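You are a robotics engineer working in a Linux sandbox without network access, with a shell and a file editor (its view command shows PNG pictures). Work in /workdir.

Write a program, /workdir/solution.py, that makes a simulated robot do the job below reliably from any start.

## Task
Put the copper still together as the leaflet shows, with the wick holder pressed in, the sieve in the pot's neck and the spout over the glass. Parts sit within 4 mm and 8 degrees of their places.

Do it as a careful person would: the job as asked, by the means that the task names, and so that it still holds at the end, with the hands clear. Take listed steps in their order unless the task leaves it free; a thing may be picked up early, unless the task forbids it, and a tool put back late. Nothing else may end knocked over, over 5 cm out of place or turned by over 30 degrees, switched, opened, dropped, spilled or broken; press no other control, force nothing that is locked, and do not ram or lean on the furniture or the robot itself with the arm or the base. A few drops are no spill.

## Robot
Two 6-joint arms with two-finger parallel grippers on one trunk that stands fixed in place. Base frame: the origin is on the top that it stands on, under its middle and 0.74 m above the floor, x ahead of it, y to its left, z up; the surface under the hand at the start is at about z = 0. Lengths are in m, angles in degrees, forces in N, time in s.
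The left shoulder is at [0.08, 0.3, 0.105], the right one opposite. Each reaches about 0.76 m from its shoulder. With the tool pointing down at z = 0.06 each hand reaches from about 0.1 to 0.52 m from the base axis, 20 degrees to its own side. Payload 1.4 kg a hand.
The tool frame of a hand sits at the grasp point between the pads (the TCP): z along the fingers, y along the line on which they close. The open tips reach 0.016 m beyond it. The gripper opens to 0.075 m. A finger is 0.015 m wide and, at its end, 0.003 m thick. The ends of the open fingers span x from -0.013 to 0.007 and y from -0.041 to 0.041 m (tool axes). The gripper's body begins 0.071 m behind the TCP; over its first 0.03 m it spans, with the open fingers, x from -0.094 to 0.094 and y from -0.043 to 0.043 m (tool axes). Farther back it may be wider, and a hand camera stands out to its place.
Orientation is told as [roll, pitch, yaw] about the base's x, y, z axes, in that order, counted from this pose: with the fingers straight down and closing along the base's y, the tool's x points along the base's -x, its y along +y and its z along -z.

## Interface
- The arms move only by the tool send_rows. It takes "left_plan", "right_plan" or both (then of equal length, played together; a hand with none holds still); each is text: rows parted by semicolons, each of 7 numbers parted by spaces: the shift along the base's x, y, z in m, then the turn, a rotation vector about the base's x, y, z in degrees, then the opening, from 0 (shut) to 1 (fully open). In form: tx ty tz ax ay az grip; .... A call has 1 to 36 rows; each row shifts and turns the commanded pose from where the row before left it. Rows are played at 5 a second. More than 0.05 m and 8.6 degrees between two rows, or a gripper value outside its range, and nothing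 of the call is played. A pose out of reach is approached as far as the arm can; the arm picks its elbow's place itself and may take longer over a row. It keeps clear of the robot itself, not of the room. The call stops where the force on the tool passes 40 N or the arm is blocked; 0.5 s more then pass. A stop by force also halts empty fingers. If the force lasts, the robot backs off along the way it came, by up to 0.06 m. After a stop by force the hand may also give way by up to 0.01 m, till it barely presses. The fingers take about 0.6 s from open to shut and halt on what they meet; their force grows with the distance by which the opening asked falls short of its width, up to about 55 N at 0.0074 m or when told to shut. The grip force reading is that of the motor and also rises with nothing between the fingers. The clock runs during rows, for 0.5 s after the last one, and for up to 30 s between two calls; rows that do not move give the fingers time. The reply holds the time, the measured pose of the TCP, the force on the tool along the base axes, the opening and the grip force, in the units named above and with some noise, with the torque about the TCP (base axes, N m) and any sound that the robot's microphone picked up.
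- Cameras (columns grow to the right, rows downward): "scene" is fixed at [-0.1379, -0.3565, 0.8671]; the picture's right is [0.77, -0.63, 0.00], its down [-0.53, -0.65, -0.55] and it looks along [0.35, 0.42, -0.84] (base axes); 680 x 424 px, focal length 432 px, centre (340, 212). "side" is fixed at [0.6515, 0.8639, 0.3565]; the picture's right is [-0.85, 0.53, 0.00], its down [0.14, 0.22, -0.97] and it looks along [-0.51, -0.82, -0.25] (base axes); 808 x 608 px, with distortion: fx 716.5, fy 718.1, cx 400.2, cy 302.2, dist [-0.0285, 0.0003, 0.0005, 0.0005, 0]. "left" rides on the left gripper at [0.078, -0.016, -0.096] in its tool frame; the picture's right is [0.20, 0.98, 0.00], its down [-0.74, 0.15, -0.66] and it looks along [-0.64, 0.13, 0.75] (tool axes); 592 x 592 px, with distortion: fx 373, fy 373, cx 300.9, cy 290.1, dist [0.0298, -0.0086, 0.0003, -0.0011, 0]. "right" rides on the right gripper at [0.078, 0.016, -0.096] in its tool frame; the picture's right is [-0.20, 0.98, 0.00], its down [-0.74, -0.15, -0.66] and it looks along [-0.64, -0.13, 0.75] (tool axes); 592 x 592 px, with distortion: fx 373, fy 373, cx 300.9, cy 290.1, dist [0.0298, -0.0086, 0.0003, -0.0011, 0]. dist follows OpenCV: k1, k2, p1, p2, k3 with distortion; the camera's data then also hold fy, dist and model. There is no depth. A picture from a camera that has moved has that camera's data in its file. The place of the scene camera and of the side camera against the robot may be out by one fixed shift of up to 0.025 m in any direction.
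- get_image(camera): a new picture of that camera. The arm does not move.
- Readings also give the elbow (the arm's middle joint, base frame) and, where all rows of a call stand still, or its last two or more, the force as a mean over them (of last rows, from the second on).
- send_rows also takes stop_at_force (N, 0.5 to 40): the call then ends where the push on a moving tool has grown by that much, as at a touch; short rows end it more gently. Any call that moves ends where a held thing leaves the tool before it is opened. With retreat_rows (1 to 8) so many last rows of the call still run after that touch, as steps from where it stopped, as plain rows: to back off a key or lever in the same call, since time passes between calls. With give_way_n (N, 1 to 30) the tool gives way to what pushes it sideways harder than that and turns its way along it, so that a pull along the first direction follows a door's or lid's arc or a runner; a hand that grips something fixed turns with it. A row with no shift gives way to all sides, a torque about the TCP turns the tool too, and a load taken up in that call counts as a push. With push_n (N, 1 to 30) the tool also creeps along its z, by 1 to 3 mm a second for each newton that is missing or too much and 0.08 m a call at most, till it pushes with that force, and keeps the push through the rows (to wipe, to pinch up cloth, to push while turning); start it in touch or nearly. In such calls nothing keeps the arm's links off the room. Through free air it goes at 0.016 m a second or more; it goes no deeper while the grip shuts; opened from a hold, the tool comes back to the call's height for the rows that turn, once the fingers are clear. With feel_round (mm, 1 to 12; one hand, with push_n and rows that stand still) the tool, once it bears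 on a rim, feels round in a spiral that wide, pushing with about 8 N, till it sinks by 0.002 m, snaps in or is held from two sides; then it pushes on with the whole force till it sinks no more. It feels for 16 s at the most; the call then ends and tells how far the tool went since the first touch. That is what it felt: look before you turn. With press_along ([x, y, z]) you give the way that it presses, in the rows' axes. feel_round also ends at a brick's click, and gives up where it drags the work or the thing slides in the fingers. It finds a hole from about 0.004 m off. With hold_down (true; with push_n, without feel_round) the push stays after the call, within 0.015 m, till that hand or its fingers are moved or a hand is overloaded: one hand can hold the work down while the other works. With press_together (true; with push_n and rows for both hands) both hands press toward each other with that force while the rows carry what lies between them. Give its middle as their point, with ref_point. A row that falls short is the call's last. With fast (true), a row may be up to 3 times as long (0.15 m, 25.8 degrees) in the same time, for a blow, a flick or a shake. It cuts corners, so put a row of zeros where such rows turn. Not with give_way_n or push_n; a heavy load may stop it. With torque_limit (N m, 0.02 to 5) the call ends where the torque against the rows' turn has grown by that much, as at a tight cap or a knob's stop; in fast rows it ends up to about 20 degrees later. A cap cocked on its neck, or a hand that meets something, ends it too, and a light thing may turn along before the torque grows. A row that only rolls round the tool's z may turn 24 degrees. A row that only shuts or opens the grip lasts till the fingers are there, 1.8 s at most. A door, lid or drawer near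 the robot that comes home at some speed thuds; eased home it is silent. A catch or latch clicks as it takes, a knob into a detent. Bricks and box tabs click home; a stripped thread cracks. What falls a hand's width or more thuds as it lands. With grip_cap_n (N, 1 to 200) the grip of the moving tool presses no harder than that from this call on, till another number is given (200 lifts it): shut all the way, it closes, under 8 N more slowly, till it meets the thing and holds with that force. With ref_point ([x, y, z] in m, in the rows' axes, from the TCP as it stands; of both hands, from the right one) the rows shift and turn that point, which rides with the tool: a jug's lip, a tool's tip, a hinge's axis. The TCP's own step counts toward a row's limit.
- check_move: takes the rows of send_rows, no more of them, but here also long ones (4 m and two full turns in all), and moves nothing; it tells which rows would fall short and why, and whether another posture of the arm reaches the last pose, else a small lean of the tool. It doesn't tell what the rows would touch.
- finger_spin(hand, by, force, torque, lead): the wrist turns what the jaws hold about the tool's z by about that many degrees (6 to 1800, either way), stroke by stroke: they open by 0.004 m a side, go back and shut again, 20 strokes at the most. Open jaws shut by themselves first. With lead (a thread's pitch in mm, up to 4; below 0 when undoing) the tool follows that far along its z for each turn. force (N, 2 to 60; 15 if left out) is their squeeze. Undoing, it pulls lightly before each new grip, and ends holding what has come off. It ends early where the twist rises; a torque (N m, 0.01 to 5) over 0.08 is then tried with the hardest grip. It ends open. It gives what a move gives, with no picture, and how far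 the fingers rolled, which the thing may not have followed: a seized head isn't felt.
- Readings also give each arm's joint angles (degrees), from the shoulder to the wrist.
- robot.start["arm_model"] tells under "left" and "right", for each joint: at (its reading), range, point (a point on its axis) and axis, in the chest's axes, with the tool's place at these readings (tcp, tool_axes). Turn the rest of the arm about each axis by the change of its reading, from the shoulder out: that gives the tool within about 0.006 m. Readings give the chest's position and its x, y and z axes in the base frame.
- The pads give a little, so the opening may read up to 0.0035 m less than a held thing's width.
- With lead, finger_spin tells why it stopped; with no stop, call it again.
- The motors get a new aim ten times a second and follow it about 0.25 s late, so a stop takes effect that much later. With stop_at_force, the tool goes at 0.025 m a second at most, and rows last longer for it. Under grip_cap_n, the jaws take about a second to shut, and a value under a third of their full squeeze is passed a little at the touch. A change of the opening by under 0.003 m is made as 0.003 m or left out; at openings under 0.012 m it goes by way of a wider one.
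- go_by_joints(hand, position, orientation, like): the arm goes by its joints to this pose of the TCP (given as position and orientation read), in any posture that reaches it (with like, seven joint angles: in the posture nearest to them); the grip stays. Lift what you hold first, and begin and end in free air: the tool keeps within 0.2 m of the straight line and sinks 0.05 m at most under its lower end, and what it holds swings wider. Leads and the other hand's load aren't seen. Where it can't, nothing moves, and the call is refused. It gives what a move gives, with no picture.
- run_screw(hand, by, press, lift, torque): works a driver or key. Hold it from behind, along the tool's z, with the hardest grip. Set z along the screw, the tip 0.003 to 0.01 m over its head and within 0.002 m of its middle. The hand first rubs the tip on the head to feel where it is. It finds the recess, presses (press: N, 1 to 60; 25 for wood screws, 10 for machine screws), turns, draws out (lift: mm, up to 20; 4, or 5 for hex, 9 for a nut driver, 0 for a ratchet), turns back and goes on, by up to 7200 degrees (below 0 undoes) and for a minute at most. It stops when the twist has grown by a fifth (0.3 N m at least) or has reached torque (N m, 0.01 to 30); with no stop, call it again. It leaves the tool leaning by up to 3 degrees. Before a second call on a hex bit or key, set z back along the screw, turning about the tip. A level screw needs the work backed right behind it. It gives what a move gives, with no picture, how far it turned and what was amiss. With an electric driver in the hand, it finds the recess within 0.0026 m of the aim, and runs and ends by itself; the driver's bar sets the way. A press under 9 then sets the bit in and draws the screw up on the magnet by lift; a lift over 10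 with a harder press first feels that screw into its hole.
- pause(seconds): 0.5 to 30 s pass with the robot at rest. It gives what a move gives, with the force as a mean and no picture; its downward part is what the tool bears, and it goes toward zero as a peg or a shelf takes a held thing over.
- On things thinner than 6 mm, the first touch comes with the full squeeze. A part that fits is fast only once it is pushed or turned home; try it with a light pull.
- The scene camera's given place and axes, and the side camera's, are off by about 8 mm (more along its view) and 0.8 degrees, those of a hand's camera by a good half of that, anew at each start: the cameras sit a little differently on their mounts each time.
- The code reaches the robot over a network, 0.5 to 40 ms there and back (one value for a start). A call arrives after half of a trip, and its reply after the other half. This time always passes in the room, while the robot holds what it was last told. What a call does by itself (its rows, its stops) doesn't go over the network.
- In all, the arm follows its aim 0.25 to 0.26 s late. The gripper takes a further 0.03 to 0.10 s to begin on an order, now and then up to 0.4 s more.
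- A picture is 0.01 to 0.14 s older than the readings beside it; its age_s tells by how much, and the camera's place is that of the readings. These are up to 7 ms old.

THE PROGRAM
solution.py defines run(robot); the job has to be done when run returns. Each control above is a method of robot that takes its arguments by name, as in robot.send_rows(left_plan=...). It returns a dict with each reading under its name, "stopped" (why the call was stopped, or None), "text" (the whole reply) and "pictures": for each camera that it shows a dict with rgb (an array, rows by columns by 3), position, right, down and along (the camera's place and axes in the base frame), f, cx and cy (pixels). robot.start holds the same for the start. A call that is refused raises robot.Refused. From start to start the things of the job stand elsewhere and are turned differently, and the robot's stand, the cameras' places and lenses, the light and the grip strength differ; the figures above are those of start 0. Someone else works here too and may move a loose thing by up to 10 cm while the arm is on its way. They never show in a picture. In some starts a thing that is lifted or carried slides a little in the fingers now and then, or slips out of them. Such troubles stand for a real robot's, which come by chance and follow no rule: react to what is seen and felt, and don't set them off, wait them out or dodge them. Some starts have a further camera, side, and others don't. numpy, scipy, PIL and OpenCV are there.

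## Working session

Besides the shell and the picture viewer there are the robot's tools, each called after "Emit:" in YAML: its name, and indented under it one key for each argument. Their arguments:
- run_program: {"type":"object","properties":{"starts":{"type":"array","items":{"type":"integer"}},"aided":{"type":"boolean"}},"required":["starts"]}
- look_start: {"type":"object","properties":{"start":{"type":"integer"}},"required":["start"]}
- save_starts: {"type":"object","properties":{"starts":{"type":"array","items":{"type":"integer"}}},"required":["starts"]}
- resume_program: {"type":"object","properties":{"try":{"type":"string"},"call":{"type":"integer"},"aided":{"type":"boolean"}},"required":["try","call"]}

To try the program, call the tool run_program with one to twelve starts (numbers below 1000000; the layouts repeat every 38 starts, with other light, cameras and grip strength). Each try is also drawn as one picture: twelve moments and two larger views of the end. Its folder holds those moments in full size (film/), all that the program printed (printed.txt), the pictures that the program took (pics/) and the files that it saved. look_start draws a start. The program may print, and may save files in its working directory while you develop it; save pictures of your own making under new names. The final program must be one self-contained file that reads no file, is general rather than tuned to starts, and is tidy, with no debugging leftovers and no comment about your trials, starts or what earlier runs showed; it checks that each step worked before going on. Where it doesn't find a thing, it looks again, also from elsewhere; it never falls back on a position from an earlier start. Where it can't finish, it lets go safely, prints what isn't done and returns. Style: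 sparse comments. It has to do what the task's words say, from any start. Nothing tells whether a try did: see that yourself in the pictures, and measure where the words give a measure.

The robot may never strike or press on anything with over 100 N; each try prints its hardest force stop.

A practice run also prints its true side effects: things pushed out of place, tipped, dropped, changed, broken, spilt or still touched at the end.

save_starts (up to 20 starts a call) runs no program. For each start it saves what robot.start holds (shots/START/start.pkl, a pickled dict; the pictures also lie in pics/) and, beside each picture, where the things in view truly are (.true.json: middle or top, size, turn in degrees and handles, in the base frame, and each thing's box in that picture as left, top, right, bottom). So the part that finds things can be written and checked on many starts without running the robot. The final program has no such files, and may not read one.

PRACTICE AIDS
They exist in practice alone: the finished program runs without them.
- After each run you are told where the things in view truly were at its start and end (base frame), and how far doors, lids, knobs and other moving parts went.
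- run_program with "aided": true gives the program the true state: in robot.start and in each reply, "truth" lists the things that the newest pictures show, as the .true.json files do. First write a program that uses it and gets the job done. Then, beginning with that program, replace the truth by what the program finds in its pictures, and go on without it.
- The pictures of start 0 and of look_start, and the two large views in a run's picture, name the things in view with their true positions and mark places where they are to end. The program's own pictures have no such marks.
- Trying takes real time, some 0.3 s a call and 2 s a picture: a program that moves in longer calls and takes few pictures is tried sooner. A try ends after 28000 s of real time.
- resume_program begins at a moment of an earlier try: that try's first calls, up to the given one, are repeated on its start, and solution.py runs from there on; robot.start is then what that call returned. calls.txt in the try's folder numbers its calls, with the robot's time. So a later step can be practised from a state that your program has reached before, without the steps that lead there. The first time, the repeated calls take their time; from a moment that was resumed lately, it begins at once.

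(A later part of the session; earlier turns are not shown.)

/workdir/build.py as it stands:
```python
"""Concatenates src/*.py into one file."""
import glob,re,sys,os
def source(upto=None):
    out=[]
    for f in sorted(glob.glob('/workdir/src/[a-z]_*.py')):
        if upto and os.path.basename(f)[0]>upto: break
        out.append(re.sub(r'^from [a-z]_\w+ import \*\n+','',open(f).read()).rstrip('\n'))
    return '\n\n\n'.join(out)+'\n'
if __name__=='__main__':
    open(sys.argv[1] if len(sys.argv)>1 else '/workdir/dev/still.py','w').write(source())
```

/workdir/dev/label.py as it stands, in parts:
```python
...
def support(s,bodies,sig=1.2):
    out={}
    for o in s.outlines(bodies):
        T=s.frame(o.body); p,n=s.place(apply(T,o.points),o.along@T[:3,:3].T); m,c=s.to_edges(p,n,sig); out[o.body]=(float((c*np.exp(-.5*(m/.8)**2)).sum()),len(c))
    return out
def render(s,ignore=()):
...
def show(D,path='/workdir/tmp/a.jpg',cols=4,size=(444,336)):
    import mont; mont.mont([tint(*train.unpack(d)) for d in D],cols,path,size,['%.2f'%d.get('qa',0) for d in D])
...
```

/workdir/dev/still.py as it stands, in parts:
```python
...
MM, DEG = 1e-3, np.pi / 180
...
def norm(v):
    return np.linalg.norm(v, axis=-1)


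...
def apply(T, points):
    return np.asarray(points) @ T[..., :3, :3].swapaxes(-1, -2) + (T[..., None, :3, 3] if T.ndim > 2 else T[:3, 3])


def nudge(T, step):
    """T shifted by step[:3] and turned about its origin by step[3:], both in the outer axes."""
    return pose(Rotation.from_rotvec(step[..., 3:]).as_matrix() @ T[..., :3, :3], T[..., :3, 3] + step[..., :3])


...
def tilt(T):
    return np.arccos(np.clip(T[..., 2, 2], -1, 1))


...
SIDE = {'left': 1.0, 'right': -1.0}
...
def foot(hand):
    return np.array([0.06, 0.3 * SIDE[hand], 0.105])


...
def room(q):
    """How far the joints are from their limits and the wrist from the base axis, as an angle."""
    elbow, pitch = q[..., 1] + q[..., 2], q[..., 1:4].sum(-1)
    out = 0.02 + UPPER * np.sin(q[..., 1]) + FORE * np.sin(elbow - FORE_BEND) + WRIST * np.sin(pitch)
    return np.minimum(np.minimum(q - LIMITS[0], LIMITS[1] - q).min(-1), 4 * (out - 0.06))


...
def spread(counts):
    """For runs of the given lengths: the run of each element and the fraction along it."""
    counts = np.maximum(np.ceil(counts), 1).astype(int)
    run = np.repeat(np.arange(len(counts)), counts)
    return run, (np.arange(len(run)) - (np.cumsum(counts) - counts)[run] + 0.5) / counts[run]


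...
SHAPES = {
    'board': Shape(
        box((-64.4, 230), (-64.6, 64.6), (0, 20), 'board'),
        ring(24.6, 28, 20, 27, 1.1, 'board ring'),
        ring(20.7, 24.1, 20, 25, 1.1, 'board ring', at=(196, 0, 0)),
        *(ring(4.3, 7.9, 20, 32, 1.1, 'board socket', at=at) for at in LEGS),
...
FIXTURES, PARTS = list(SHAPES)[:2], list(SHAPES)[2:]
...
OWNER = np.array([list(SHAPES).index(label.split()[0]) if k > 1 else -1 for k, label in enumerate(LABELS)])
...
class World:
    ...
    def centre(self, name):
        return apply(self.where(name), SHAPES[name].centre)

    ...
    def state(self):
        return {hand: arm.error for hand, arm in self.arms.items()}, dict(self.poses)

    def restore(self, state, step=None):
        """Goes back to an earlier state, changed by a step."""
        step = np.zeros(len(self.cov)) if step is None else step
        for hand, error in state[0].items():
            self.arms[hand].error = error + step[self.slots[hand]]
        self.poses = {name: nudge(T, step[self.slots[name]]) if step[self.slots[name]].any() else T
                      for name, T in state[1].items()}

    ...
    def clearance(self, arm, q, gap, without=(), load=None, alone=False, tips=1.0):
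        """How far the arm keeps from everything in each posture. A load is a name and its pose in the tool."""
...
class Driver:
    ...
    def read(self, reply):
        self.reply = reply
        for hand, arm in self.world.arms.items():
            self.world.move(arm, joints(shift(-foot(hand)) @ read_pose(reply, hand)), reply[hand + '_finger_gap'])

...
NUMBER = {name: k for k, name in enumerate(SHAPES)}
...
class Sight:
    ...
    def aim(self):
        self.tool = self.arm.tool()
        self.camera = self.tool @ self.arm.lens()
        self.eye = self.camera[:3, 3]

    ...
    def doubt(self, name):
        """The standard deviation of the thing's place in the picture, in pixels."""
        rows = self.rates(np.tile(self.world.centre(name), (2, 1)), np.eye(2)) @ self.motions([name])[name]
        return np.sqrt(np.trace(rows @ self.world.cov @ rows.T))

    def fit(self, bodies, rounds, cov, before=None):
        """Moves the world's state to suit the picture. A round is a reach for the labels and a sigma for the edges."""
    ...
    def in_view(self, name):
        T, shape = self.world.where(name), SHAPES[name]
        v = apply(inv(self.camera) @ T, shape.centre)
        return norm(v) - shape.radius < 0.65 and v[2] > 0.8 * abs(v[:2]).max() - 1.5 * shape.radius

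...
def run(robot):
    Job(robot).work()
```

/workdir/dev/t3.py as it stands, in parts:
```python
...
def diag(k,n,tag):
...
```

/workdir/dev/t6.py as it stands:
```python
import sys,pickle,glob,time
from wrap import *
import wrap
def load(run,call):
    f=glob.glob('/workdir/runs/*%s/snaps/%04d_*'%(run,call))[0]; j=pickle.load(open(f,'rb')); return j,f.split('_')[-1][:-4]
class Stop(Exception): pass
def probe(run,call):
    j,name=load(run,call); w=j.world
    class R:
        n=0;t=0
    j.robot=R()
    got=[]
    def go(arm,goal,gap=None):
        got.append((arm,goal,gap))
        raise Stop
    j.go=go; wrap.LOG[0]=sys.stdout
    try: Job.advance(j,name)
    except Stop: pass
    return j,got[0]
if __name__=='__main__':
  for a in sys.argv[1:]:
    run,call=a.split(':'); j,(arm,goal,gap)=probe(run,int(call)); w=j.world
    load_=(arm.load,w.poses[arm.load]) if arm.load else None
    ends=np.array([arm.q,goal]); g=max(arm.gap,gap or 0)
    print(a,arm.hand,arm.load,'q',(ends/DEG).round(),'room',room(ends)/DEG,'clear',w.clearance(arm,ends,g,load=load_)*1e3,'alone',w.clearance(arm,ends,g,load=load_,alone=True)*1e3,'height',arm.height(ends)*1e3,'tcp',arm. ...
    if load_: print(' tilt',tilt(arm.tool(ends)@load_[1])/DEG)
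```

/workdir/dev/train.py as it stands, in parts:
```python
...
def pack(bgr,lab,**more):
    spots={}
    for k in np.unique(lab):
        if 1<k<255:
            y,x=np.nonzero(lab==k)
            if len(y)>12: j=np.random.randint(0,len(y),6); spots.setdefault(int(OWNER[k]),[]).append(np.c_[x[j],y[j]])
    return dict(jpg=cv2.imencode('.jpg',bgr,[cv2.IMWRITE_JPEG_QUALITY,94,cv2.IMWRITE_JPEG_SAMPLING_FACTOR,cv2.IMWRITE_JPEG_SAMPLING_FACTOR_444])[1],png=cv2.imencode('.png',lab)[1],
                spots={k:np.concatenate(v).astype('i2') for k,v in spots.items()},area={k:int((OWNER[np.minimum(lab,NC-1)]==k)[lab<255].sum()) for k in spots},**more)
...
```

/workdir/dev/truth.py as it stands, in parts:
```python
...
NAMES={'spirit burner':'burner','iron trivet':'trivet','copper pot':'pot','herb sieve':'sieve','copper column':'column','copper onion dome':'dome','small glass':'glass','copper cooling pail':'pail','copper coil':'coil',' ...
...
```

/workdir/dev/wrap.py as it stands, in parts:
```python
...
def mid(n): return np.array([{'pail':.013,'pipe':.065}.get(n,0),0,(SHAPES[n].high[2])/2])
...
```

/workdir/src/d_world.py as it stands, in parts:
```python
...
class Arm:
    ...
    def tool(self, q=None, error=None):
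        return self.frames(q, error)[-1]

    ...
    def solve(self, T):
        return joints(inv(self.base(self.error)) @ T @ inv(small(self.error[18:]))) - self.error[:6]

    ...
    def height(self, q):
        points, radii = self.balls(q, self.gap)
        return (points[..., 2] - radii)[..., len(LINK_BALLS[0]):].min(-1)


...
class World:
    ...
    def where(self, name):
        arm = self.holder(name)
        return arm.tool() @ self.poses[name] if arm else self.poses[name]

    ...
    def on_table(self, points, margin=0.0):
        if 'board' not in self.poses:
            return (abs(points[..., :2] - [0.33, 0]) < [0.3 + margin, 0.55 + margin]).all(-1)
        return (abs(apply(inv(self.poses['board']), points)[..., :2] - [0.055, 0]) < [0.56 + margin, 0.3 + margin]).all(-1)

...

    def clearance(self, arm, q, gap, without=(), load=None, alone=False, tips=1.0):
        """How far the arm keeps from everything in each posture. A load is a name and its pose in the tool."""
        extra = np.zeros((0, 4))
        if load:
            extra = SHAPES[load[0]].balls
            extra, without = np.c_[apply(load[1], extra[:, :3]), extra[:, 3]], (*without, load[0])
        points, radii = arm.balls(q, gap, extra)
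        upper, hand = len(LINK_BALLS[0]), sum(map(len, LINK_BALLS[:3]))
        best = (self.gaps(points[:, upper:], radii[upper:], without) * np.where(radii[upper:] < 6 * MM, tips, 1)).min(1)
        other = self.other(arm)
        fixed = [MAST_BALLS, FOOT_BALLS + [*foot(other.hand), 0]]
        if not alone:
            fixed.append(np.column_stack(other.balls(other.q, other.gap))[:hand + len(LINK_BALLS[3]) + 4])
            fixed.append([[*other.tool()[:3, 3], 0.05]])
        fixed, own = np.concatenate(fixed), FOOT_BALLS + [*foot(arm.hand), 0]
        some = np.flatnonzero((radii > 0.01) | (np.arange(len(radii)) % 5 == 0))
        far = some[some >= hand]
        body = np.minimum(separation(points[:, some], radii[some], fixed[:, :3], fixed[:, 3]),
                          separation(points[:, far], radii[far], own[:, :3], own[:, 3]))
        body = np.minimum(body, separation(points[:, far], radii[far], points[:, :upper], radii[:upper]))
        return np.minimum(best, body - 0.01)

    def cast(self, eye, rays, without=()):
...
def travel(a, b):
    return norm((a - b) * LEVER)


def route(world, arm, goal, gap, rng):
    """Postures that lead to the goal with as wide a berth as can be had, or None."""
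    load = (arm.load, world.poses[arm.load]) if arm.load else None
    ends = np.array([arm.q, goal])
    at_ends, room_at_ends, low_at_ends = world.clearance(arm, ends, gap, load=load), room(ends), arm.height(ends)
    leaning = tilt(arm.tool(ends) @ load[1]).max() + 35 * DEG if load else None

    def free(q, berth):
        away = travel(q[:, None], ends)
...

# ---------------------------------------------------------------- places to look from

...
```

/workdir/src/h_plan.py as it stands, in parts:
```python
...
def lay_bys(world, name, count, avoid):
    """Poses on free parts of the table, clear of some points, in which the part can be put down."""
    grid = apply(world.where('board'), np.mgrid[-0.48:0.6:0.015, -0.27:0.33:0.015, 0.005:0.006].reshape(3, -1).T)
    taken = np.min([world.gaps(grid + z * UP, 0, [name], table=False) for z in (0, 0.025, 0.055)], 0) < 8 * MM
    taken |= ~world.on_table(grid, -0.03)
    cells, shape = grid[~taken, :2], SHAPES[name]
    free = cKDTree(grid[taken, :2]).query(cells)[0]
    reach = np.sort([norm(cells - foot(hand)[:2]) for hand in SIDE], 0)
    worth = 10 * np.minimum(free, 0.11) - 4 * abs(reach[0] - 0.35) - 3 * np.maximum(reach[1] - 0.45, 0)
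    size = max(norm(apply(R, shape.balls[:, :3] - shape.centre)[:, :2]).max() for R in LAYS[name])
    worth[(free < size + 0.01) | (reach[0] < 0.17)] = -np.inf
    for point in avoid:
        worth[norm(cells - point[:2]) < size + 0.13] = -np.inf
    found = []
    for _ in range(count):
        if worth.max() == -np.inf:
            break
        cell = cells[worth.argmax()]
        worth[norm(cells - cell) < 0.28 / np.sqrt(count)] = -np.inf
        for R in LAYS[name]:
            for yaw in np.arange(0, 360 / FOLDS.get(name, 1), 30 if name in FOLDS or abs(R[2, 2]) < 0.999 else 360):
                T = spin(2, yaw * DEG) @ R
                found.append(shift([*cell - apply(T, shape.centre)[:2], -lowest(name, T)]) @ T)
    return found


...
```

```bash
cd /workdir/dev; cat train.py label.py; tail -2 ../tmp/t3.log; cat > t7.py <<'E'
from t6 import *
j,(arm,goal,gap)=probe('023_start114',302); w=j.world
q=np.linspace(arm.q,goal,400); ld=(arm.load,w.poses[arm.load])
for n in (10,100,400):
    t=time.process_time(); c=w.clearance(arm,q[::400//n],arm.gap,load=ld); print(n,time.process_time()-t)
print(c[::10]*1e3)
import cProfile; cProfile.run('w.clearance(arm,q,arm.gap,load=ld)',sort='tottime')
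E
python3 t7.py | head -24 | cut -c1-200
```

```text
import os,sys; os.environ.setdefault('OPENBLAS_NUM_THREADS','1')
import numpy as np,cv2,pickle,time,glob
from scipy.linalg.blas import sgemm
cv2.setNumThreads(1)
from still import LABELS,OWNER,SHAPES
NC=len(LABELS); F=np.float32
WID=[16,32,40,48,48]; HEAD=24
def shapes():
    S=[(9*12,WID[0])]
    for l,b in zip(range(1,5),(1,2,1,1)):
        S+=[(4*WID[l-1],WID[l])]+[(9*WID[l],WID[l])]*b
    for l in (3,2,1): S+=[(WID[l+1],WID[l]),(9*WID[l],WID[l])]
    return S+[(WID[1],4*HEAD),(9*WID[0],HEAD),(HEAD,NC)]
def init(rng):
    W=[]
    for i,(a,b) in enumerate(shapes()):
        w=np.zeros((a+1,b),F); w[:-1]=rng.normal(0,1,(a,b))*np.sqrt((0.6 if a%9==0 and i else 1.3)/a); W.append(w)
    W[-1][:-1]*=.3; W[-1][-1,2:]=-3
    return W
def acc(c,a,b): sgemm(1.,b.T,a.T,1.,c.T,overwrite_c=True)
class V:
    def __init__(s,x): s.x=x; s.g=None
    def add(s,g): s.g=g if s.g is None else s.g+g
class Tape:
    def __init__(s,W): s.W=W; s.G=[None]*len(W); s.i=0; s.t=[]
    def conv(s,v,relu=False,need=True):
        i=s.i; s.i+=1; W=s.W[i]; n,h,w,c=v.x.shape; co=W.shape[1]
        if len(W)==c+1:
            X=v.x.reshape(-1,c); y=X@W[:-1]; y+=W[-1]
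            if relu: np.maximum(y,0,out=y)
            o=V(y.reshape(n,h,w,co))
            def back():
                g=o.g.reshape(-1,co)
                if relu: g=g*(y>0)
                s.G[i]=np.r_[X.T@g,np.ones((1,len(g)),F)@g]; v.add((g@W[:-1].T).reshape(v.x.shape))
        else:
            R=w+1; M=n*(h+1)*R; P=np.zeros((M+2*R+2,c),F); P[R+1:R+1+M].reshape(n,h+1,R,c)[:,:h,:w]=v.x
            offs=[a*R+b for a in range(3) for b in range(3)]; Y=np.empty((M,co),F); Y[:]=W[-1]; B=2048
            for m in range(0,M,B):
                e=min(M,m+B)
                for k,f in enumerate(offs): acc(Y[m:e],P[m+f:e+f],W[k*c:(k+1)*c])
            y=Y.reshape(n,h+1,R,co)[:,:h,:w]; y=np.maximum(y,0) if relu else y.copy(); o=V(y)
            def back():
                Q=np.zeros((M+2*R+2,co),F); g=Q[R+1:R+1+M]; g.reshape(n,h+1,R,co)[:,:h,:w]=o.g*(y>0) if relu else o.g
                G=np.zeros_like(W); G[-1]=np.ones(M,F)@g; D=np.zeros((M,c),F) if need else None
                WT=[np.ascontiguousarray(W[k*c:(k+1)*c].T) for k in range(9)]
                for m in range(0,M,B):
                    e=min(M,m+B)
                    for k,f in enumerate(offs):
                        sgemm(1.,g[m:e].T,P[m+f:e+f].T,1.,G[k*c:(k+1)*c].T,trans_b=True,overwrite_c=True)
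                        if need: acc(D[m:e],Q[m+2*R+2-f:e+2*R+2-f],WT[k])
                s.G[i]=G
                if need: v.add(D.reshape(n,h+1,R,c)[:,:h,:w])
        s.t.append(back); return o
    def op(s,v,f,b):
        o=V(f(v.x)); s.t.append(lambda:v.add(b(o.g))); return o
    def plus(s,a,b,relu=False):
        y=a.x+b.x
        if relu: np.maximum(y,0,out=y)
        o=V(y)
        def back():
            g=o.g*(y>0) if relu else o.g; a.add(g); b.add(g)
        s.t.append(back); return o
def fold(x): n,h,w,c=x.shape; return x.reshape(n,h//2,2,w//2,2*c).swapaxes(2,3).reshape(n,h//2,w//2,4*c)
def unfold(x): n,h,w,c=x.shape; return x.reshape(n,h,w,2,c//2).swapaxes(2,3).reshape(n,2*h,2*w,c//4)
def halve(g): g=g[:,::2]+g[:,1::2]; return g[:,:,::2]+g[:,:,1::2]
def net(t,x):
    sk=[t.conv(V(fold(x)),True,False)]
    for b in (1,2,1,1):
        v=t.conv(t.op(sk[-1],fold,unfold),True)
        for _ in range(b): v=t.plus(v,t.conv(v,True))
        sk.append(v)
    for s in sk[3:0:-1]:
        v=t.plus(t.op(t.conv(v),lambda x:x.repeat(2,1).repeat(2,2),halve),s,True); v=t.plus(v,t.conv(v,True))
    a=t.op(t.conv(v),unfold,fold)
    return t.plus(a,t.conv(sk[0]),True)
CW=np.r_[.5,.5,[{'leaflet':.4,'board':.6,'board strip':.6,'board rack':.7,'pot':1,'pail':1,'pail inside':1}.get(l,5 if l in('wick tip','wick plug','thermometer stem') else 3 if l.split()[0] in('wick','thermometer','sieve') or l in('pail spout','pipe end','pipe well','coil stem','trivet leg') else 1.5) for l in LABELS[2:]],np.zeros(256-NC)].astype(F)
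def grads(W,x,lab,rng):
    t=Tape(W); v=net(t,x); n,h,w,c=v.x.shape
    L=fold(lab[...,None]).reshape(-1,4); edge=np.stack([cv2.morphologyEx(l[::2,::2],cv2.MORPH_GRADIENT,np.ones((3,3),'u1'))>0 for l in lab]).ravel()
    cw=CW[L]; wt=cw.max(1)*(cw.min(1)>0)*(1+2*edge); keep=np.where(edge,1,np.where(L[:,0]>1,.4,.15)).astype(F)
    i=np.flatnonzero((rng.random(len(L),F)<keep)&(wt>0)); wt=(wt[i]/keep[i]/len(L)).astype(F); L=L[i]
    X=v.x.reshape(-1,c)[i]; z=W[-1][:-1].T@X.T+W[-1][-1][:,None]; z-=z.max(0); p=np.exp(np.maximum(z,-30)); s=p.sum(0); p/=s; a=np.arange(len(i))
    loss=float(wt@(np.log(s)-z[L.T,a].mean(0)))
    for k in range(4): p[L[:,k],a]-=.25
    p*=wt; t.G[-1]=np.r_[X.T@p.T,p.sum(1)[None]]; g=np.zeros((n*h*w,c),F); g[i]=p.T@W[-1][:-1].T; v.g=g.reshape(v.x.shape)
    for b in t.t[::-1]: b()
    return loss,t.G
def ortho(g):
    X=g/(np.linalg.norm(g)+1e-12); T=X.shape[0]>X.shape[1]; X=X.T if T else X
    for _ in range(5): A=X@X.T; X=3.4445*X+(-4.775*A+2.0315*A@A)@X
    return X.T if T else X
def pack(bgr,lab,**more):
    spots={}
    for k in np.unique(lab):
        if 1<k<255:
            y,x=np.nonzero(lab==k)
            if len(y)>12: j=np.random.randint(0,len(y),6); spots.setdefault(int(OWNER[k]),[]).append(np.c_[x[j],y[j]])
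    return dict(jpg=cv2.imencode('.jpg',bgr,[cv2.IMWRITE_JPEG_QUALITY,94,cv2.IMWRITE_JPEG_SAMPLING_FACTOR,cv2.IMWRITE_JPEG_SAMPLING_FACTOR_444])[1],png=cv2.imencode('.png',lab)[1],
                spots={k:np.concatenate(v).astype('i2') for k,v in spots.items()},area={k:int((OWNER[np.minimum(lab,NC-1)]==k)[lab<255].sum()) for k in spots},**more)
def unpack(d): return cv2.imdecode(d['jpg'],1)[:,:,::-1].copy(),cv2.imdecode(d['png'],0)
class Feed:
    def __init__(s,D,rng,size=192):
        s.D,s.rng,s.size=D,rng,size; s.by={}
        for i,d in enumerate(D):
            for k in d['spots']: s.by.setdefault(k,[]).append((i,min(d['area'][k],4000)**.5*d.get('w',1)))
        s.by={k:(np.array([a for a,b in v]),np.cumsum([b for a,b in v])) for k,v in s.by.items()}
        s.keys=[k for k in s.by for _ in range({0:4,1:1,3:4,13:3}.get(k,2))]; s.noise=rng.normal(0,1,(size*3,size*3,3)).astype(F); s.cut=[]; s.pool=[]
    def warp(s,im,lab,c,jit):
        r=s.rng; n=s.size; a=r.uniform(-180,180) if r.random()<.3 else r.normal(0,20); sc=np.exp(r.normal(.03,.2))
        A=cv2.getRotationMatrix2D((0,0),a,sc)[:,:2]@(np.diag([r.choice([-1,1]),1])+r.normal(0,.03,(2,2))); M=np.c_[A,n/2+r.uniform(-jit,jit,2)*n-A@c]
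        return cv2.warpAffine(im,M,(n,n),flags=cv2.INTER_LINEAR,borderMode=cv2.BORDER_REPLICATE if r.random()<.5 else cv2.BORDER_CONSTANT),cv2.warpAffine(lab,M,(n,n),flags=cv2.INTER_NEAREST,borderValue=255)
    def refill(s):
        r=s.rng; k=s.keys[r.integers(len(s.keys))]; ids,cum=s.by[k]; d=s.D[ids[np.searchsorted(cum,r.random()*cum[-1])]]; im,lab=unpack(d)
        x,l=s.warp(im,lab,d['spots'][k][r.integers(len(d['spots'][k]))],.3); s.pool.append((x,l))
        if k>1 and d['area'][k]>400:
            m=(OWNER[np.minimum(l,NC-1)]==k)&(l<255)
            if m.sum()>300 and list(SHAPES)[k]!='glass': s.cut=s.cut[-40:]+[(x.copy(),l.copy(),m)]
        if r.random()<.45: s.pool.append(s.warp(im,lab,r.uniform(70,[520,380]),0))
        else:
            k=list(d['spots'])[r.integers(len(d['spots']))]; s.pool.append(s.warp(im,lab,d['spots'][k][r.integers(len(d['spots'][k]))],.35))
    def one(s):
        r=s.rng; n=s.size
        while len(s.pool)<24: s.refill()
        x,l=s.pool.pop(r.integers(len(s.pool))); x=x.astype(F)
        if s.cut and r.random()<.25:
            y,ly,m=s.cut[r.integers(len(s.cut))]; m=m&(l!=1)&(l!=255); a=cv2.blur(m.astype(F),(2,2) if 0 else (3,3))[...,None]; a=np.clip(a*1.5-.25,0,1); x+=a*(y-x); l=np.where(m,ly,l)
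        if r.random()<.35: x=cv2.GaussianBlur(x,(0,0),r.uniform(.4,1.2))
        elif r.random()<.2: x=x+(x-cv2.GaussianBlur(x,(0,0),1))*r.uniform(0,1)
        sat=np.exp(r.normal(0,.1)); A=(np.eye(3)*sat+(1-sat)/3)*np.exp(r.normal(0,.04,(3,1))+r.normal(0,.16))*np.exp(c:=r.normal(0,.08))
        x=cv2.transform(x,np.c_[A,np.full(3,100*(1-np.exp(c)))]); i,j=r.integers(0,2*n,2); x+=s.noise[i:i+n,j:j+n]*F(abs(r.normal(0,2.5)))
        return np.clip(x,0,255)*F(1/64)-2,l
    def batch(s,n):
        b=[s.one() for _ in range(n)]; return np.stack([a for a,_ in b]),np.stack([a for _,a in b])
if __name__=='__main__':
    out,minutes,lr=sys.argv[1],float(sys.argv[2]),float(sys.argv[3]); start=sys.argv[4]
    D=[d for g in sys.argv[5:] for f in sorted(glob.glob(g)) for d in pickle.load(open(f,'rb'))]
    rng=np.random.default_rng(); W=init(rng) if start=='-' else pickle.load(open(start,'rb')); print(len(D),'pictures',sum(w.size for w in W),'weights',flush=True)
    feed=Feed(D,rng); M=[0*w for w in W]; S=[0*w for w in W]; t0=time.process_time(); it=0; run=[]; E=[w.copy() for w in W]
    while (u:=(time.process_time()-t0)/60/minutes)<1:
        it+=1; G=None
        for _ in range(4):
            loss,g=grads(W,*feed.batch(3),rng); run.append(loss); G=g if G is None else [a+b for a,b in zip(G,g)]
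        gn=np.sqrt(sum((g*g).sum() for g in G)); ref=gn if it==1 else .98*ref+.02*min(gn,2*ref); G=[g*F(min(1,1.5*ref/gn)) for g in G]
        a=F(lr*min(1,it/60)*min(1,(1-u)/.7+.01))
        for i,(w,g,m,s) in enumerate(zip(W,G,M,S)):
            m*=.93; m+=.07*g; s*=.99; s+=.01*g*g; ad=m/(np.sqrt(s/(1-.99**it))+1e-12)
            if i<len(W)-1: w[:-1]*=1-a*.03; w[:-1]-=a*ortho(.93*m[:-1]+.07*g[:-1])*F(max(1,w.shape[1]/w.shape[0])**.5); w[-1]-=.3*a*ad[-1]
            else: w-=.4*a*ad
            E[i]+=.02*(w-E[i])
        if it%500==0: print(it,'%.2f'%u,'%.4f'%np.mean(run),flush=True); run=[]; pickle.dump(E,open(out,'wb'))
    pickle.dump(E,open(out,'wb')); print('done',it)
import os,sys; os.environ.setdefault('OPENBLAS_NUM_THREADS','1')
from truth import *
import still,pickle,glob,time,train
cv2.setNumThreads(1)
np.set_printoptions(precision=2,suppress=True,linewidth=200)
def shots(d):
    L=pickle.load(open(d+'/log.pkl','rb'))
    files=[f for f in sorted(glob.glob(d+'/pics/*.png'),key=lambda f:int(f.split('/')[-1].split('_')[0])) if not f.split('/')[-1].startswith('000_')]
    assert len(files)==len(L)
    for l,f in zip(L,files): l['pic']['rgb']=cv2.imread(f)[:,:,::-1].copy(); l['file']=f
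    return L
def setq(w,l):
    for h,a in w.arms.items(): w.move(a,l['q'][h],l['gap'][h])
def support(s,bodies,sig=1.2):
    out={}
    for o in s.outlines(bodies):
        T=s.frame(o.body); p,n=s.place(apply(T,o.points),o.along@T[:3,:3].T); m,c=s.to_edges(p,n,sig); out[o.body]=(float((c*np.exp(-.5*(m/.8)**2)).sum()),len(c))
    return out
def render(s,ignore=()):
    w=s.world; y,x=np.mgrid[:ROWS,:592]; rays=s.rays(np.c_[x.ravel(),y.ravel()]); t,k=w.cast(s.eye,rays); k=k.astype('u1')
    k[(k>1)&(s.eye[2]+np.where(k>1,t,0)*rays[:,2]<-.0005)]=0
    sub=(slice(1,None,4),)*2; r4=rays.reshape(ROWS,592,3)[sub].reshape(-1,3); t4=cv2.dilate(np.where(k>1,t,0).reshape(ROWS,592).astype('f'),np.ones((5,5),'u1'))[sub].ravel()
    hid=w.behind_robot(s.arm,s.eye,r4,t4).reshape(ROWS//4,148).repeat(4,0).repeat(4,1).ravel()
    k[hid&(k>1)]=255; k[(k==1)&(t>.17)&(norm(s.eye+np.minimum(t,1)[:,None]*rays-s.tool[:3,3])>.13)]=255
    for c,r in ignore:
        c=np.array(c)-s.eye; k[(c@c-(rays@c)**2<r*r)&(rays@c>0)&(t>norm(c)-r)]=255
    k=k.reshape(ROWS,592); hand=(k==1).astype('u1'); k[(cv2.morphologyEx(hand,cv2.MORPH_GRADIENT,np.ones((7,7),'u1'))>0)&(y>345)]=255
    return k
COL=np.random.default_rng(1).integers(40,255,(256,3)).astype('u1'); COL[0]=0; COL[255]=255
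def tint(rgb,l):
    im=rgb[:,:,::-1].copy(); e=(l!=np.roll(l,1,0))|(l!=np.roll(l,1,1)); m=l>1; im[m]=im[m]*.75+COL[l][m]*.25; im[e]=(0,255,0); return im[::-1,::-1]
def label(d):
    L=shots(d); w=World(); S=[]; tr={}
    for l in L[::-1]:
        for t in l['truth']:
            if t['name'] in NAMES: tr[NAMES[t['name']]]=t
    first=dict(tr); lying=[n for n,t in tr.items() if 3<t['tilt']<177]; now={}
    def follow(l,cur):
        for t in l['truth']:
            n=NAMES.get(t['name'])
            if n and n not in lying and (norm(np.subtract(t['centre'],cur[n]['centre']))>.0015): cur[n]=t; put(n,t)
    def put(n,t): w.put(n,from_truth(t),[.0004,.0004,1e-4,.001,.001,.01] if n!='pipe' else [.0004,.0004,.0005,.01,.01,.01])
    for n,T in poses_from(first.values()).items():
        if n=='board': w.put(n,T,[.0015,.0015,1e-4,.001,.001,.004])
        elif n not in lying: put(n,first[n])
    w.loosen('leaflet',[.002,.002,.002,.01,.01,.01])
    for l in L: setq(w,l); S.append(Sight(w,w.arms[l['hand']],l['pic']))
    def sweep(order,after=None):
        for i in order:
            l,s=L[i],S[i]; setq(w,l); follow(l,tr); s.aim(); l['m']=s.absorb([]); l['err']=s.arm.error
            if after: after(i)
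    every=list(range(len(L))); sweep(every)
    for h in SIDE: w.loosen(h,ARM_DOUBT*np.repeat([.15,1],[18,6]))
    sweep(every[::-1]); bad=[]; info={}
    for n in lying:
        t=first[n]; c=np.array(t['centre']); views=[]
        if max(norm(np.subtract(u['centre'],c)) for l in L for u in l['truth'] if u['name']==t['name'])>.003: bad.append(n); continue
        for l,s in zip(L,S):
            setq(w,l); s.arm.error=l['err']; s.aim()
            if s.inside(s.project(c[None]))[0] and unhidden(w,s.arm,s.eye,c[None])[0]: views.append((norm(c-s.eye),l,s))
        views=sorted(views,key=lambda v:v[0])[:4]; keep=w.state(); res=[]
        def trial(T,rounds):
            tot=0; w.poses[n]=T; doubt=np.zeros(len(w.cov)); doubt[w.slots[n]]=[.001,.001,.0007,.04,.04,.04]
            for _,l,s in views:
                setq(w,l); s.arm.error=l['err']; s.aim()
                if rounds: s.fit([n],rounds,np.diag(doubt**2))
                a,b=support(s,[n],1.2 if rounds else 2).get(n,(0,0)); tot+=a-.15*b
            return tot,w.poses[n]
        still.LABEL_TRUST=.3
        res=[trial(from_truth(t,lie,roll),[]) for lie in((0,90,180,270) if n=="coil" else range(0,360,15)) for roll in(range(0,360,20) if n=='coil' else [0])]
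        res=sorted([trial(T,[(6,2.5),(4,1.3)]) for _,T in sorted(res,key=lambda r:-r[0])[:5 if n=='coil' else 4]],key=lambda r:-r[0])
        T=res[0][1]; info[n]=(round(res[0][0]),round(res[1][0]),round((np.arctan2(T[1,2],T[0,2])/DEG-t['yaw'])%360),round(tilt(T)/DEG),(1e3*(apply(T,SHAPES[n].centre*[0,0,1])-c)).round(1))
        w.restore(keep); w.put(n,T,[.001,.001,.0007,.05,.05,.05])
        if not views: bad.append(n); del w.poses[n]
    still.LABEL_TRUST=.3
    sweep(every); out=[]; qa=[]
    def emit(i):
        l,s=L[i],S[i]; sup=support(s,[n for n in w.poses if s.in_view(n)]); a,b=np.sum([v for k,v in sup.items()]+[(0,1)],0)
        ign=[(u['centre'],max(u['size'])*.7) for u in l['truth'] if NAMES.get(u['name']) in bad]
        qa.append(a/b if b>60 else .5); out.append(train.pack(s.rgb[:,:,::-1],render(s,ign),qa=qa[-1],sup=sup,file=l['file']))
        l['camera'],l['poses']=s.camera,dict(w.poses)
    sweep(every[::-1],emit)
    B=w.poses['board']; rel=lambda n:np.r_[(inv(B)@w.poses[n])[:2,3]*1e3].round(1)
    print(d[-7:],'qa %.2f %.2f'%(np.median(qa),min(qa)),info,bad,[k for k in PARTS if k not in first],B[:2,3]*1e3,flush=True)
    for l in L: l['pic'].pop('rgb')
    k=d.split('start')[-1]; pickle.dump(out,open(f'/workdir/data/s{k}.pkl','wb')); pickle.dump(L,open(f'/workdir/data/fit{k}.pkl','wb')); still.LABEL_TRUST=1
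    return out
def show(D,path='/workdir/tmp/a.jpg',cols=4,size=(444,336)):
    import mont; mont.mont([tint(*train.unpack(d)) for d in D],cols,path,size,['%.2f'%d.get('qa',0) for d in D])
if __name__=='__main__':
    for k in sys.argv[1:]: label(glob.glob(f'/workdir/runs/01[0-3]_start{k}')[0])
9500 0.49 0.8061
10000 0.52 0.7827
  plan coil left w 20 gap 34 d 0 seat lean None 52 0.2s
  insert coil 
10 0.002544982999999945
100 0.011124452999999979
400 0.05262745099999999
[  6.5   6.5   6.5   6.6   6.6   4.7  -0.5  -6.  -10.2 -13.5 -15.5 -16.  -15.2 -12.7  -9.5  -4.9   0.2  -4.7  -8.4  -7.9  -9.3  -8.3  -9.   -7.5  -9.   -9.3  -9.   -8.7  -8.4  -8.3  -1.9   0.1  -3.9  
         2002 function calls in 0.037 seconds

   Ordered by: internal time

   ncalls  tottime  percall  cumtime  percall filename:lineno(function)
        3    0.011    0.004    0.016    0.005 still.py:535(separation)
        1    0.007    0.007    0.017    0.017 still.py:626(gaps)
       19    0.006    0.000    0.007    0.000 still.py:232(distance)
       23    0.005    0.000    0.005    0.000 {method 'reduce' of 'numpy.ufunc' objects}
       35    0.002    0.000    0.002    0.000 still.py:62(apply)
        1    0.001    0.001    0.037    0.037 still.py:639(clearance)
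       72    0.000    0.000    0.000    0.000 {built-in method builtins.abs}
        1    0.000    0.000    0.000    0.000 still.py:277(distance)
       19    0.000    0.000    0.000    0.000 {method 'nonzero' of 'numpy.ndarray' objects}
        3    0.000    0.000    0.000    0.000 still.py:313(distance)
       18    0.000    0.000    0.000    0.000 still.py:49(spin)
       38    0.000    0.000    0.000    0.000 {method 'astype' of 'numpy.ndarray' objects}
       15    0.000    0.000    0.000    0.000 still.py:66(nudge)Exception ignored on flushing sys.stdout:
BrokenPipeError: [Errno 32] Broken pipe
```

```bash
cd /workdir; python3 - <<'E'
s=open('src/d_world.py').read()
a=s.index('def route('); b=s.index('# ---------------------------------------------------------------- places to look from')
new='''def grow(arm, ends, passable, rounds, rng):
    """Grows a tree of postures from either end till they meet. Returns the postures between the ends, or None."""
    nodes, parents, sides = ends, np.array([-1, -1]), np.array([0, 1])
    for k in range(2 * rounds):
        mine, others, count = np.flatnonzero(sides == k % 2), np.flatnonzero(sides != k % 2), 48
        near, far = nodes[rng.choice(mine, count)], nodes[rng.choice(others, count)]
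        wander = near + rng.uniform(0, 1, (count, 1)) ** 2 * (far - near) + rng.normal(0, 0.35, near.shape)
        moved = rng.normal(0, 1, (count, 6)) * [0.04, 0.04, 0.04, 0, 0, 0.4] + [0, 0, 0.04, 0, 0, 0]
        aims = np.where(rng.random((count, 1)) < 0.5, wander, arm.solve(nudge(arm.tool(near), moved)))
        origin = mine[travel(aims[:, None], nodes[mine]).argmin(1)]
        share = np.minimum(rng.uniform(0.02, 0.14, count) / (travel(aims, nodes[origin]) + 1e-9), 1)
        aims = nodes[origin] + share[:, None] * (aims - nodes[origin])
        ok = passable(nodes[origin], aims)
        new = len(nodes) + np.arange(ok.sum())
        nodes, parents, sides = np.r_[nodes, aims[ok]], np.r_[parents, origin[ok]], np.r_[sides, 0 * new + k % 2]
        if not len(new):
            continue
        length = travel(nodes[new, None], nodes[others]) * rng.uniform(1, 1.3, (len(new), len(others)))
        order = np.argsort(length.min(1))[:8]
        pairs = np.c_[new[order], others[length.argmin(1)[order]]]
        for pair in pairs[passable(*nodes[pairs.T])][:1]:
            chains = [[i] for i in pair]
            for chain in chains:
                while parents[chain[-1]] > 1:
                    chain.append(parents[chain[-1]])
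            return nodes[chains[0] + chains[1]]
    return None


def route(world, arm, goal, gap, rng):
    """Postures that lead to the goal with as wide a berth as can be had, or None. A load stays low and over the table."""
    load = (arm.load, world.poses[arm.load]) if arm.load else None
    ends = np.array([arm.q, goal])
    at_ends, room_at_ends, low_at_ends = world.clearance(arm, ends, gap, load=load), room(ends), arm.height(ends)
    carried = arm.tool(ends) @ load[1] if load else None

    def free(q):
        away = slope * travel(q[:, None], ends)
        ok = room(q) > min(room_at_ends.min() - 0.01, 0.03)
        ok &= arm.height(q) > np.minimum((low_at_ends - 5 * MM + 2 * away).min(1), cruise)
        if load:
            T = arm.tool(q) @ load[1]
            ok &= (tilt(T) < tilt(carried).max() + 0.6 * licence) & (T[:, 2, 3] < carried[:, 2, 3].max() + 0.1 * licence)
            ok &= world.on_table(T[:, :3, 3], 0.03 * (licence - 1)) | (away.min(1) < 0.05 * slope * licence)
        if ok.any():
            ok[ok] = world.clearance(arm, q[ok], gap, load=load) > np.minimum((at_ends - 2 * MM + away[ok]).min(1), berth)
        return ok

    def passable(a, b):
        run, u = spread(travel(a, b) / 0.01)
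        u += 0.5 / np.bincount(run)[run]
        ok = np.ones(len(a), bool)
        for first in (0, 2, 1, 3):
            some = np.flatnonzero(ok[run] & (np.arange(len(run)) % 4 == first))
            if len(some):
                ok[run[some[~free(a[run[some]] + (b - a)[run[some]] * u[some, None])]]] = False
        return ok

    for berth, slope, licence, rounds in ((0.035, 0.15, 1, 6), (0.025, 0.12, 1, 10), (0.018, 0.08, 2, 15), (0.012, 0.05, 3, 25),
                                          (0.008, 0.03, 9, 50)):
        cruise = 0 if len(world.poses) == len(SHAPES) and (load or berth < 0.02) else world.cruise()
        if passable(ends[:1], ends[1:])[0]:
            return [goal]
        between = grow(arm, ends, passable, rounds, rng)
        if between is not None:
            nodes = np.r_[ends, between]
            i, j = np.triu_indices(len(nodes), 1)
            cost = np.zeros((len(nodes),) * 2)
            cost[i, j] = (travel(nodes[i], nodes[j]) + 0.05) * passable(nodes[i], nodes[j])
            before, path = dijkstra(cost, directed=False, indices=1, return_predecessors=True)[1], [0]
            while path[-1] > -1 and path[-1] != 1:
                path.append(before[path[-1]])
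            if path[-1] == 1:
                return list(nodes[path[1:]])
    return None


'''
open('src/d_world.py','w').write(s[:a]+new+s[b:])
E
python3 build.py; cd dev; cat > t7.py <<'E'
from t6 import *
for a in sys.argv[1:]:
    run,call=a.split(':'); j,(arm,goal,gap)=probe(run,int(call)); w=j.world; ld=(arm.load,w.poses[arm.load]) if arm.load else None
    for seed in range(3):
        t=time.process_time(); g=max(arm.gap,gap or 0); p=route(w,arm,goal,g,np.random.default_rng(seed)); t=time.process_time()-t
        if p is None: print(a,'none',t); continue
        P=np.r_[[arm.q],p]; q=np.concatenate([np.linspace(a_,b,30) for a_,b in zip(P,P[1:])]); c=w.clearance(arm,q,g,load=ld)
        print(a,'%.1fs'%t,len(p),'len %.2f/%.2f'%(travel(P[1:],P[:-1]).sum(),travel(P[0],P[-1])),'clear',np.percentile(c,[0,25,50])*1e3,'zmax %.2f'%arm.tool(q)[:,2,3].max(),ld and 'tilt %.0f'%(tilt(arm.tool(q)@ld[1]).max()/DEG))
E
python3 t7.py 023_start114:302 023_start116:179 023_start131:382 023_start134:307 023_start148:323 023_start148:332 023_start149:408 2>&1 | grep -v "^  " | cut -c1-250
```

```text
023_start114:302 2.1s 6 len 0.94/0.66 clear [ 6.5 14.  21.7] zmax 0.30 tilt 90
023_start114:302 1.6s 5 len 0.93/0.66 clear [ 6.5  8.7 14.5] zmax 0.29 tilt 90
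023_start114:302 1.9s 5 len 1.05/0.66 clear [ 6.5 21.  27.1] zmax 0.36 tilt 90
023_start116:179 1.8s 5 len 1.61/1.35 clear [18.6 25.1 26.6] zmax 0.25 tilt 34
023_start116:179 1.8s 4 len 1.60/1.35 clear [19.  27.2 33.3] zmax 0.15 tilt 22
023_start116:179 2.2s 5 len 1.62/1.35 clear [18.4 21.1 23.3] zmax 0.24 tilt 33
023_start131:382 2.3s 3 len 0.36/0.20 clear [ 7.5 21.4 38. ] zmax 0.14 None
023_start131:382 2.5s 4 len 0.40/0.20 clear [ 8.1 13.2 22.8] zmax 0.10 None
023_start131:382 2.1s 3 len 0.32/0.20 clear [ 7.7 10.4 20.7] zmax 0.10 None
023_start134:307 0.9s 6 len 0.94/0.65 clear [15.4 27.6 33.6] zmax 0.19 tilt 36
023_start134:307 1.2s 4 len 0.96/0.65 clear [15.4 29.2 36.4] zmax 0.24 tilt 34
023_start134:307 1.0s 4 len 1.02/0.65 clear [15.4 29.  38.2] zmax 0.19 tilt 36
023_start148:323 3.3s 4 len 1.60/1.39 clear [-11.8  12.6  29.6] zmax 0.32 tilt 96
023_start148:323 3.4s 3 len 1.57/1.39 clear [-12.1  -3.8  25.4] zmax 0.40 tilt 99
023_start148:323 3.3s 5 len 1.57/1.39 clear [-11.8  12.5  19.2] zmax 0.31 tilt 114
023_start148:332 0.7s 5 len 1.75/1.48 clear [ 6.3 21.2 31.9] zmax 0.33 None
023_start148:332 0.7s 5 len 1.82/1.48 clear [ 6.3 31.5 39.7] zmax 0.32 None
023_start148:332 0.9s 7 len 1.78/1.48 clear [ 6.3 27.3 36.5] zmax 0.30 None
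023_start149:408 4.5s 4 len 1.31/0.80 clear [ 6.  19.7 24.2] zmax 0.22 tilt 180
023_start149:408 3.4s 4 len 1.13/0.80 clear [ 6.  10.3 12.6] zmax 0.14 tilt 180
023_start149:408 3.6s 5 len 1.25/0.80 clear [ 6.  11.4 18.7] zmax 0.38 tilt 180
```

```bash
cd /workdir; python3 - <<'E'
s=open('src/d_world.py').read()
s=s.replace('''    def clearance(self, arm, q, gap, without=(), load=None, alone=False, tips=1.0):
        """How far the arm keeps from everything in each posture. A load is a name and its pose in the tool."""
''','''    def clearance(self, *how, **more):
        return self.clearances(*how, **more).min(1)

    def clearances(self, arm, q, gap, without=(), load=None, alone=False, tips=1.0):
        """How far the arm keeps from the room and from the robot in each posture. A load is a name and its pose in the tool."""
''')
s=s.replace("        return np.minimum(best, body - 0.01)\n","        return np.c_[best, 1.5 * (body - 0.01)]\n")
s=s.replace("at_ends, room_at_ends, low_at_ends = world.clearance(arm, ends, gap, load=load)","at_ends, room_at_ends, low_at_ends = world.clearances(arm, ends, gap, load=load)")
s=s.replace("""            ok[ok] = world.clearance(arm, q[ok], gap, load=load) > np.minimum((at_ends - 2 * MM + away[ok]).min(1), berth)
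""","""            least = np.minimum((at_ends - 2 * MM + away[ok, :, None]).min(1), berth)
            ok[ok] = (world.clearances(arm, q[ok], gap, load=load) > least).all(1)
""")
open('src/d_world.py','w').write(s)
s=open('src/h_plan.py').read()
s=s.replace("""    free = cKDTree(grid[taken, :2]).query(cells)[0]
    reach = np.sort([norm(cells - foot(hand)[:2]) for hand in SIDE], 0)
""","""    reach = np.sort([norm(cells - foot(hand)[:2]) for hand in SIDE], 0)
    free = np.min([cKDTree(grid[taken, :2]).query(cells)[0], reach[0] - 0.11, norm(cells) - 0.08], 0)
""")
s=s.replace("worth[(free < size + 0.01) | (reach[0] < 0.17)] = -np.inf","worth[(free < size + 0.01) | (reach[0] < 0.17)] = -np.inf")
open('src/h_plan.py','w').write(s)
s=open('dev/train.py').read()
s=s.replace("    for b in t.t[::-1]: b()\n","    while t.t: t.t.pop()()\n")
open('dev/train.py','w').write(s)
E
python3 build.py; cd dev; python3 t7.py 023_start114:302 023_start131:382 023_start148:323 023_start149:408 2>&1 | grep -v "^  " | cut -c1-250; head -1 ../tmp/t3.log; ls ../runs; for d in ../runs/02[123]*; do echo $d $(ls $d/looks | wc -l); done
```

```text
023_start114:302 1.8s 4 len 1.06/0.66 clear [ 6.4 16.3 22.8] zmax 0.29 tilt 90
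023_start114:302 1.7s 5 len 1.01/0.66 clear [ 6.5 12.1 17.8] zmax 0.30 tilt 90
023_start114:302 1.9s 5 len 1.05/0.66 clear [ 6.5 21.  27.1] zmax 0.36 tilt 90
023_start131:382 0.0s 2 len 0.23/0.16 clear [23.5 36.7 41. ] zmax 0.12 None
023_start131:382 0.0s 2 len 0.24/0.16 clear [23.5 36.5 40.1] zmax 0.12 None
023_start131:382 0.0s 2 len 0.22/0.16 clear [23.5 36.8 40.9] zmax 0.13 None
023_start148:323 1.9s 4 len 1.46/1.19 clear [ 6.5 25.8 29.8] zmax 0.20 tilt 123
023_start148:323 1.8s 3 len 1.52/1.19 clear [ 6.5 28.  36.5] zmax 0.34 tilt 99
023_start148:323 2.3s 4 len 1.40/1.19 clear [ 6.5 32.8 36.5] zmax 0.29 tilt 117
023_start149:408 3.8s 5 len 1.54/0.94 clear [ 8.  10.5 13.2] zmax 0.17 tilt 180
023_start149:408 4.1s 5 len 1.73/0.94 clear [ 8.  12.1 21.5] zmax 0.18 tilt 180
023_start149:408 4.4s 5 len 1.60/0.94 clear [ 8.  15.4 23.1] zmax 0.29 tilt 180
1545 pictures 163466 weights
002_start1
004_start0
005_start0
006_start0
007_start12
008_start0
008_start12
009_start12
010_start39
010_start41
011_start38
011_start40
011_start42
011_start43
011_start44
011_start45
011_start46
011_start47
011_start48
011_start49
011_start50
011_start51
012_start52
012_start53
012_start54
012_start55
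012_start56
012_start57
012_start58
012_start59
012_start60
012_start61
012_start62
012_start63
013_start64
013_start65
013_start66
013_start67
013_start68
013_start69
013_start70
013_start71
013_start72
013_start73
013_start74
013_start75
014_start38
014_start39
014_start41
014_start43
015_start38
016_start38
017_start38
018_start68
019_start38
019_start39
019_start41
020_start76
020_start77
020_start78
020_start79
020_start83
020_start88
021_start39
021_start41
022_start39
022_start41
023_start114
023_start116
023_start121
023_start124
023_start126
023_start131
023_start134
023_start142
023_start148
023_start149
../runs/021_start39 55
../runs/021_start41 112
../runs/022_start39 111
../runs/022_start41 180
../runs/023_start114 91
../runs/023_start116 53
../runs/023_start121 137
../runs/023_start124 128
../runs/023_start126 123
../runs/023_start131 114
../runs/023_start134 92
../runs/023_start142 124
../runs/023_start148 97
../runs/023_start149 122
```

```bash
cd /workdir/dev; cat > jlabel.py <<'E'
"""jlabel.py RUNGLOB...: labels for the pictures of job runs"""
from label import *
import rv,wrap
from wrap import mid
def frac(s,n):
    a,b=support(s,[n]).get(n,(0,0)); return a,b
def one(d,k,F=None):
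    l,w,s=rv.load(d,k); names=[n for n in w.poses if s.in_view(n)]; still.LABEL_TRUST=TRUST; sup={}; ign=[]; tr={NAMES[t['name']]:t for t in l['truth'] or [] if t['name'] in NAMES}
    for n in names:
        a,b=frac(s,n)
        if b<8: continue
        st=w.state(); doubt=np.zeros(len(w.cov)); doubt[w.slots[n]]=[.001]*3+[.003 if n in FIXTURES else .02]*3
        if b>25 and a<.6*b:
            s.fit([n],[(4,2),(4,1.2)],np.diag(doubt**2)); a2,b2=frac(s,n)
            if a2-.15*b2>a-.15*b+1: a,b=a2,b2
            else: w.restore(st); s.aim()
        sup[n]=(a,b); bad=b>40 and a/b<LIMIT.get(n,.17)
        if n in tr and n!='leaflet':
            t=tr[n]; T=w.where(n); e=apply(T,mid(n))-t['centre']
            bad|=(norm(e)>OFF and a<.4*b) or abs(tilt(T)/DEG-t['tilt'])>10
        if bad:
            ign.append((w.centre(n),SHAPES[n].radius*1.2,n))
            if n in tr and n!='leaflet': ign.append((tr[n]['centre'],SHAPES[n].radius*1.2,n))
    ign+=[(t['centre'],max(t['size'])*.7,n) for n,t in tr.items() if n not in w.poses]
    lab=render(s,[(c,r) for c,r,n in ign if n not in FIXTURES])
    for n in {n for _,_,n in ign if n in FIXTURES}:
        m=((OWNER[np.minimum(lab,len(OWNER)-1)]==NUMBER[n])&(lab<255)).astype('u1'); e=cv2.morphologyEx(m,cv2.MORPH_GRADIENT,np.ones((13,13),'u1'))>0
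        lab[e&((m>0)|(lab==0))]=255
    a,b=np.sum(list(sup.values())+[(0,1)],0)
    return train.pack(s.rgb[:,:,::-1],lab,qa=a/b if b>60 else .5,sup=sup,file=(d,k),bad=sorted({n for _,_,n in ign}),load=s.arm.load)
TRUST=float(os.environ.get('TRUST',0)); OFF=float(os.environ.get('OFF',.004)); LIMIT={'glass':.1,'leaflet':.1,'board':.12}
if __name__=='__main__':
    for g in sys.argv[1:]:
        for d in sorted(glob.glob('/workdir/runs/'+g)):
            out='/workdir/data/j%s.pkl'%d.split('/')[-1]; t=time.process_time()
            if os.path.exists(out): continue
            D=[one(d,k) for k in range(1,len(glob.glob(d+'/looks/*'))+1)]
            pickle.dump(D,open(out,'wb')); import collections
            print(d[-12:],len(D),'qa %.2f'%np.median([x['qa'] for x in D]),dict(collections.Counter(n for x in D for n in x['bad'])),'%.0fs'%(time.process_time()-t),flush=True)
E
python3 jlabel.py 023_start124 023_start149; python3 - <<'E'
from label import *
D=pickle.load(open('/workdir/data/j023_start124.pkl','rb'))
for n in SHAPES:
    v=[d['sup'][n][0]/d['sup'][n][1] for d in D if n in d['sup'] and d['sup'][n][1]>40]; print(n,len(v),np.percentile(v,[5,25,50,75]))
show([D[k] for k in (8,14,19,24,33,41,52,66,78,90,103,124)])
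E
```

```text
023_start124 128 qa 0.39 {'pot': 1, 'leaflet': 6, 'pipe': 1} 67s
023_start149 122 qa 0.43 {'wick': 2, 'glass': 2, 'coil': 3, 'trivet': 1, 'thermometer': 10, 'leaflet': 1} 75s
board 70 [0.31 0.41 0.45 0.59]
leaflet 81 [0.1  0.28 0.38 0.45]
burner 23 [0.27 0.35 0.49 0.52]
wick 29 [0.22 0.29 0.39 0.46]
trivet 11 [0.47 0.49 0.53 0.59]
pot 37 [0.35 0.38 0.43 0.47]
sieve 20 [0.39 0.42 0.46 0.55]
column 35 [0.28 0.34 0.4  0.45]
dome 28 [0.29 0.31 0.33 0.44]
glass 20 [0.23 0.27 0.43 0.53]
pail 44 [0.26 0.4  0.42 0.49]
coil 22 [0.25 0.28 0.35 0.39]
pipe 37 [0.24 0.29 0.39 0.44]
thermometer 31 [0.18 0.26 0.32 0.35]
```

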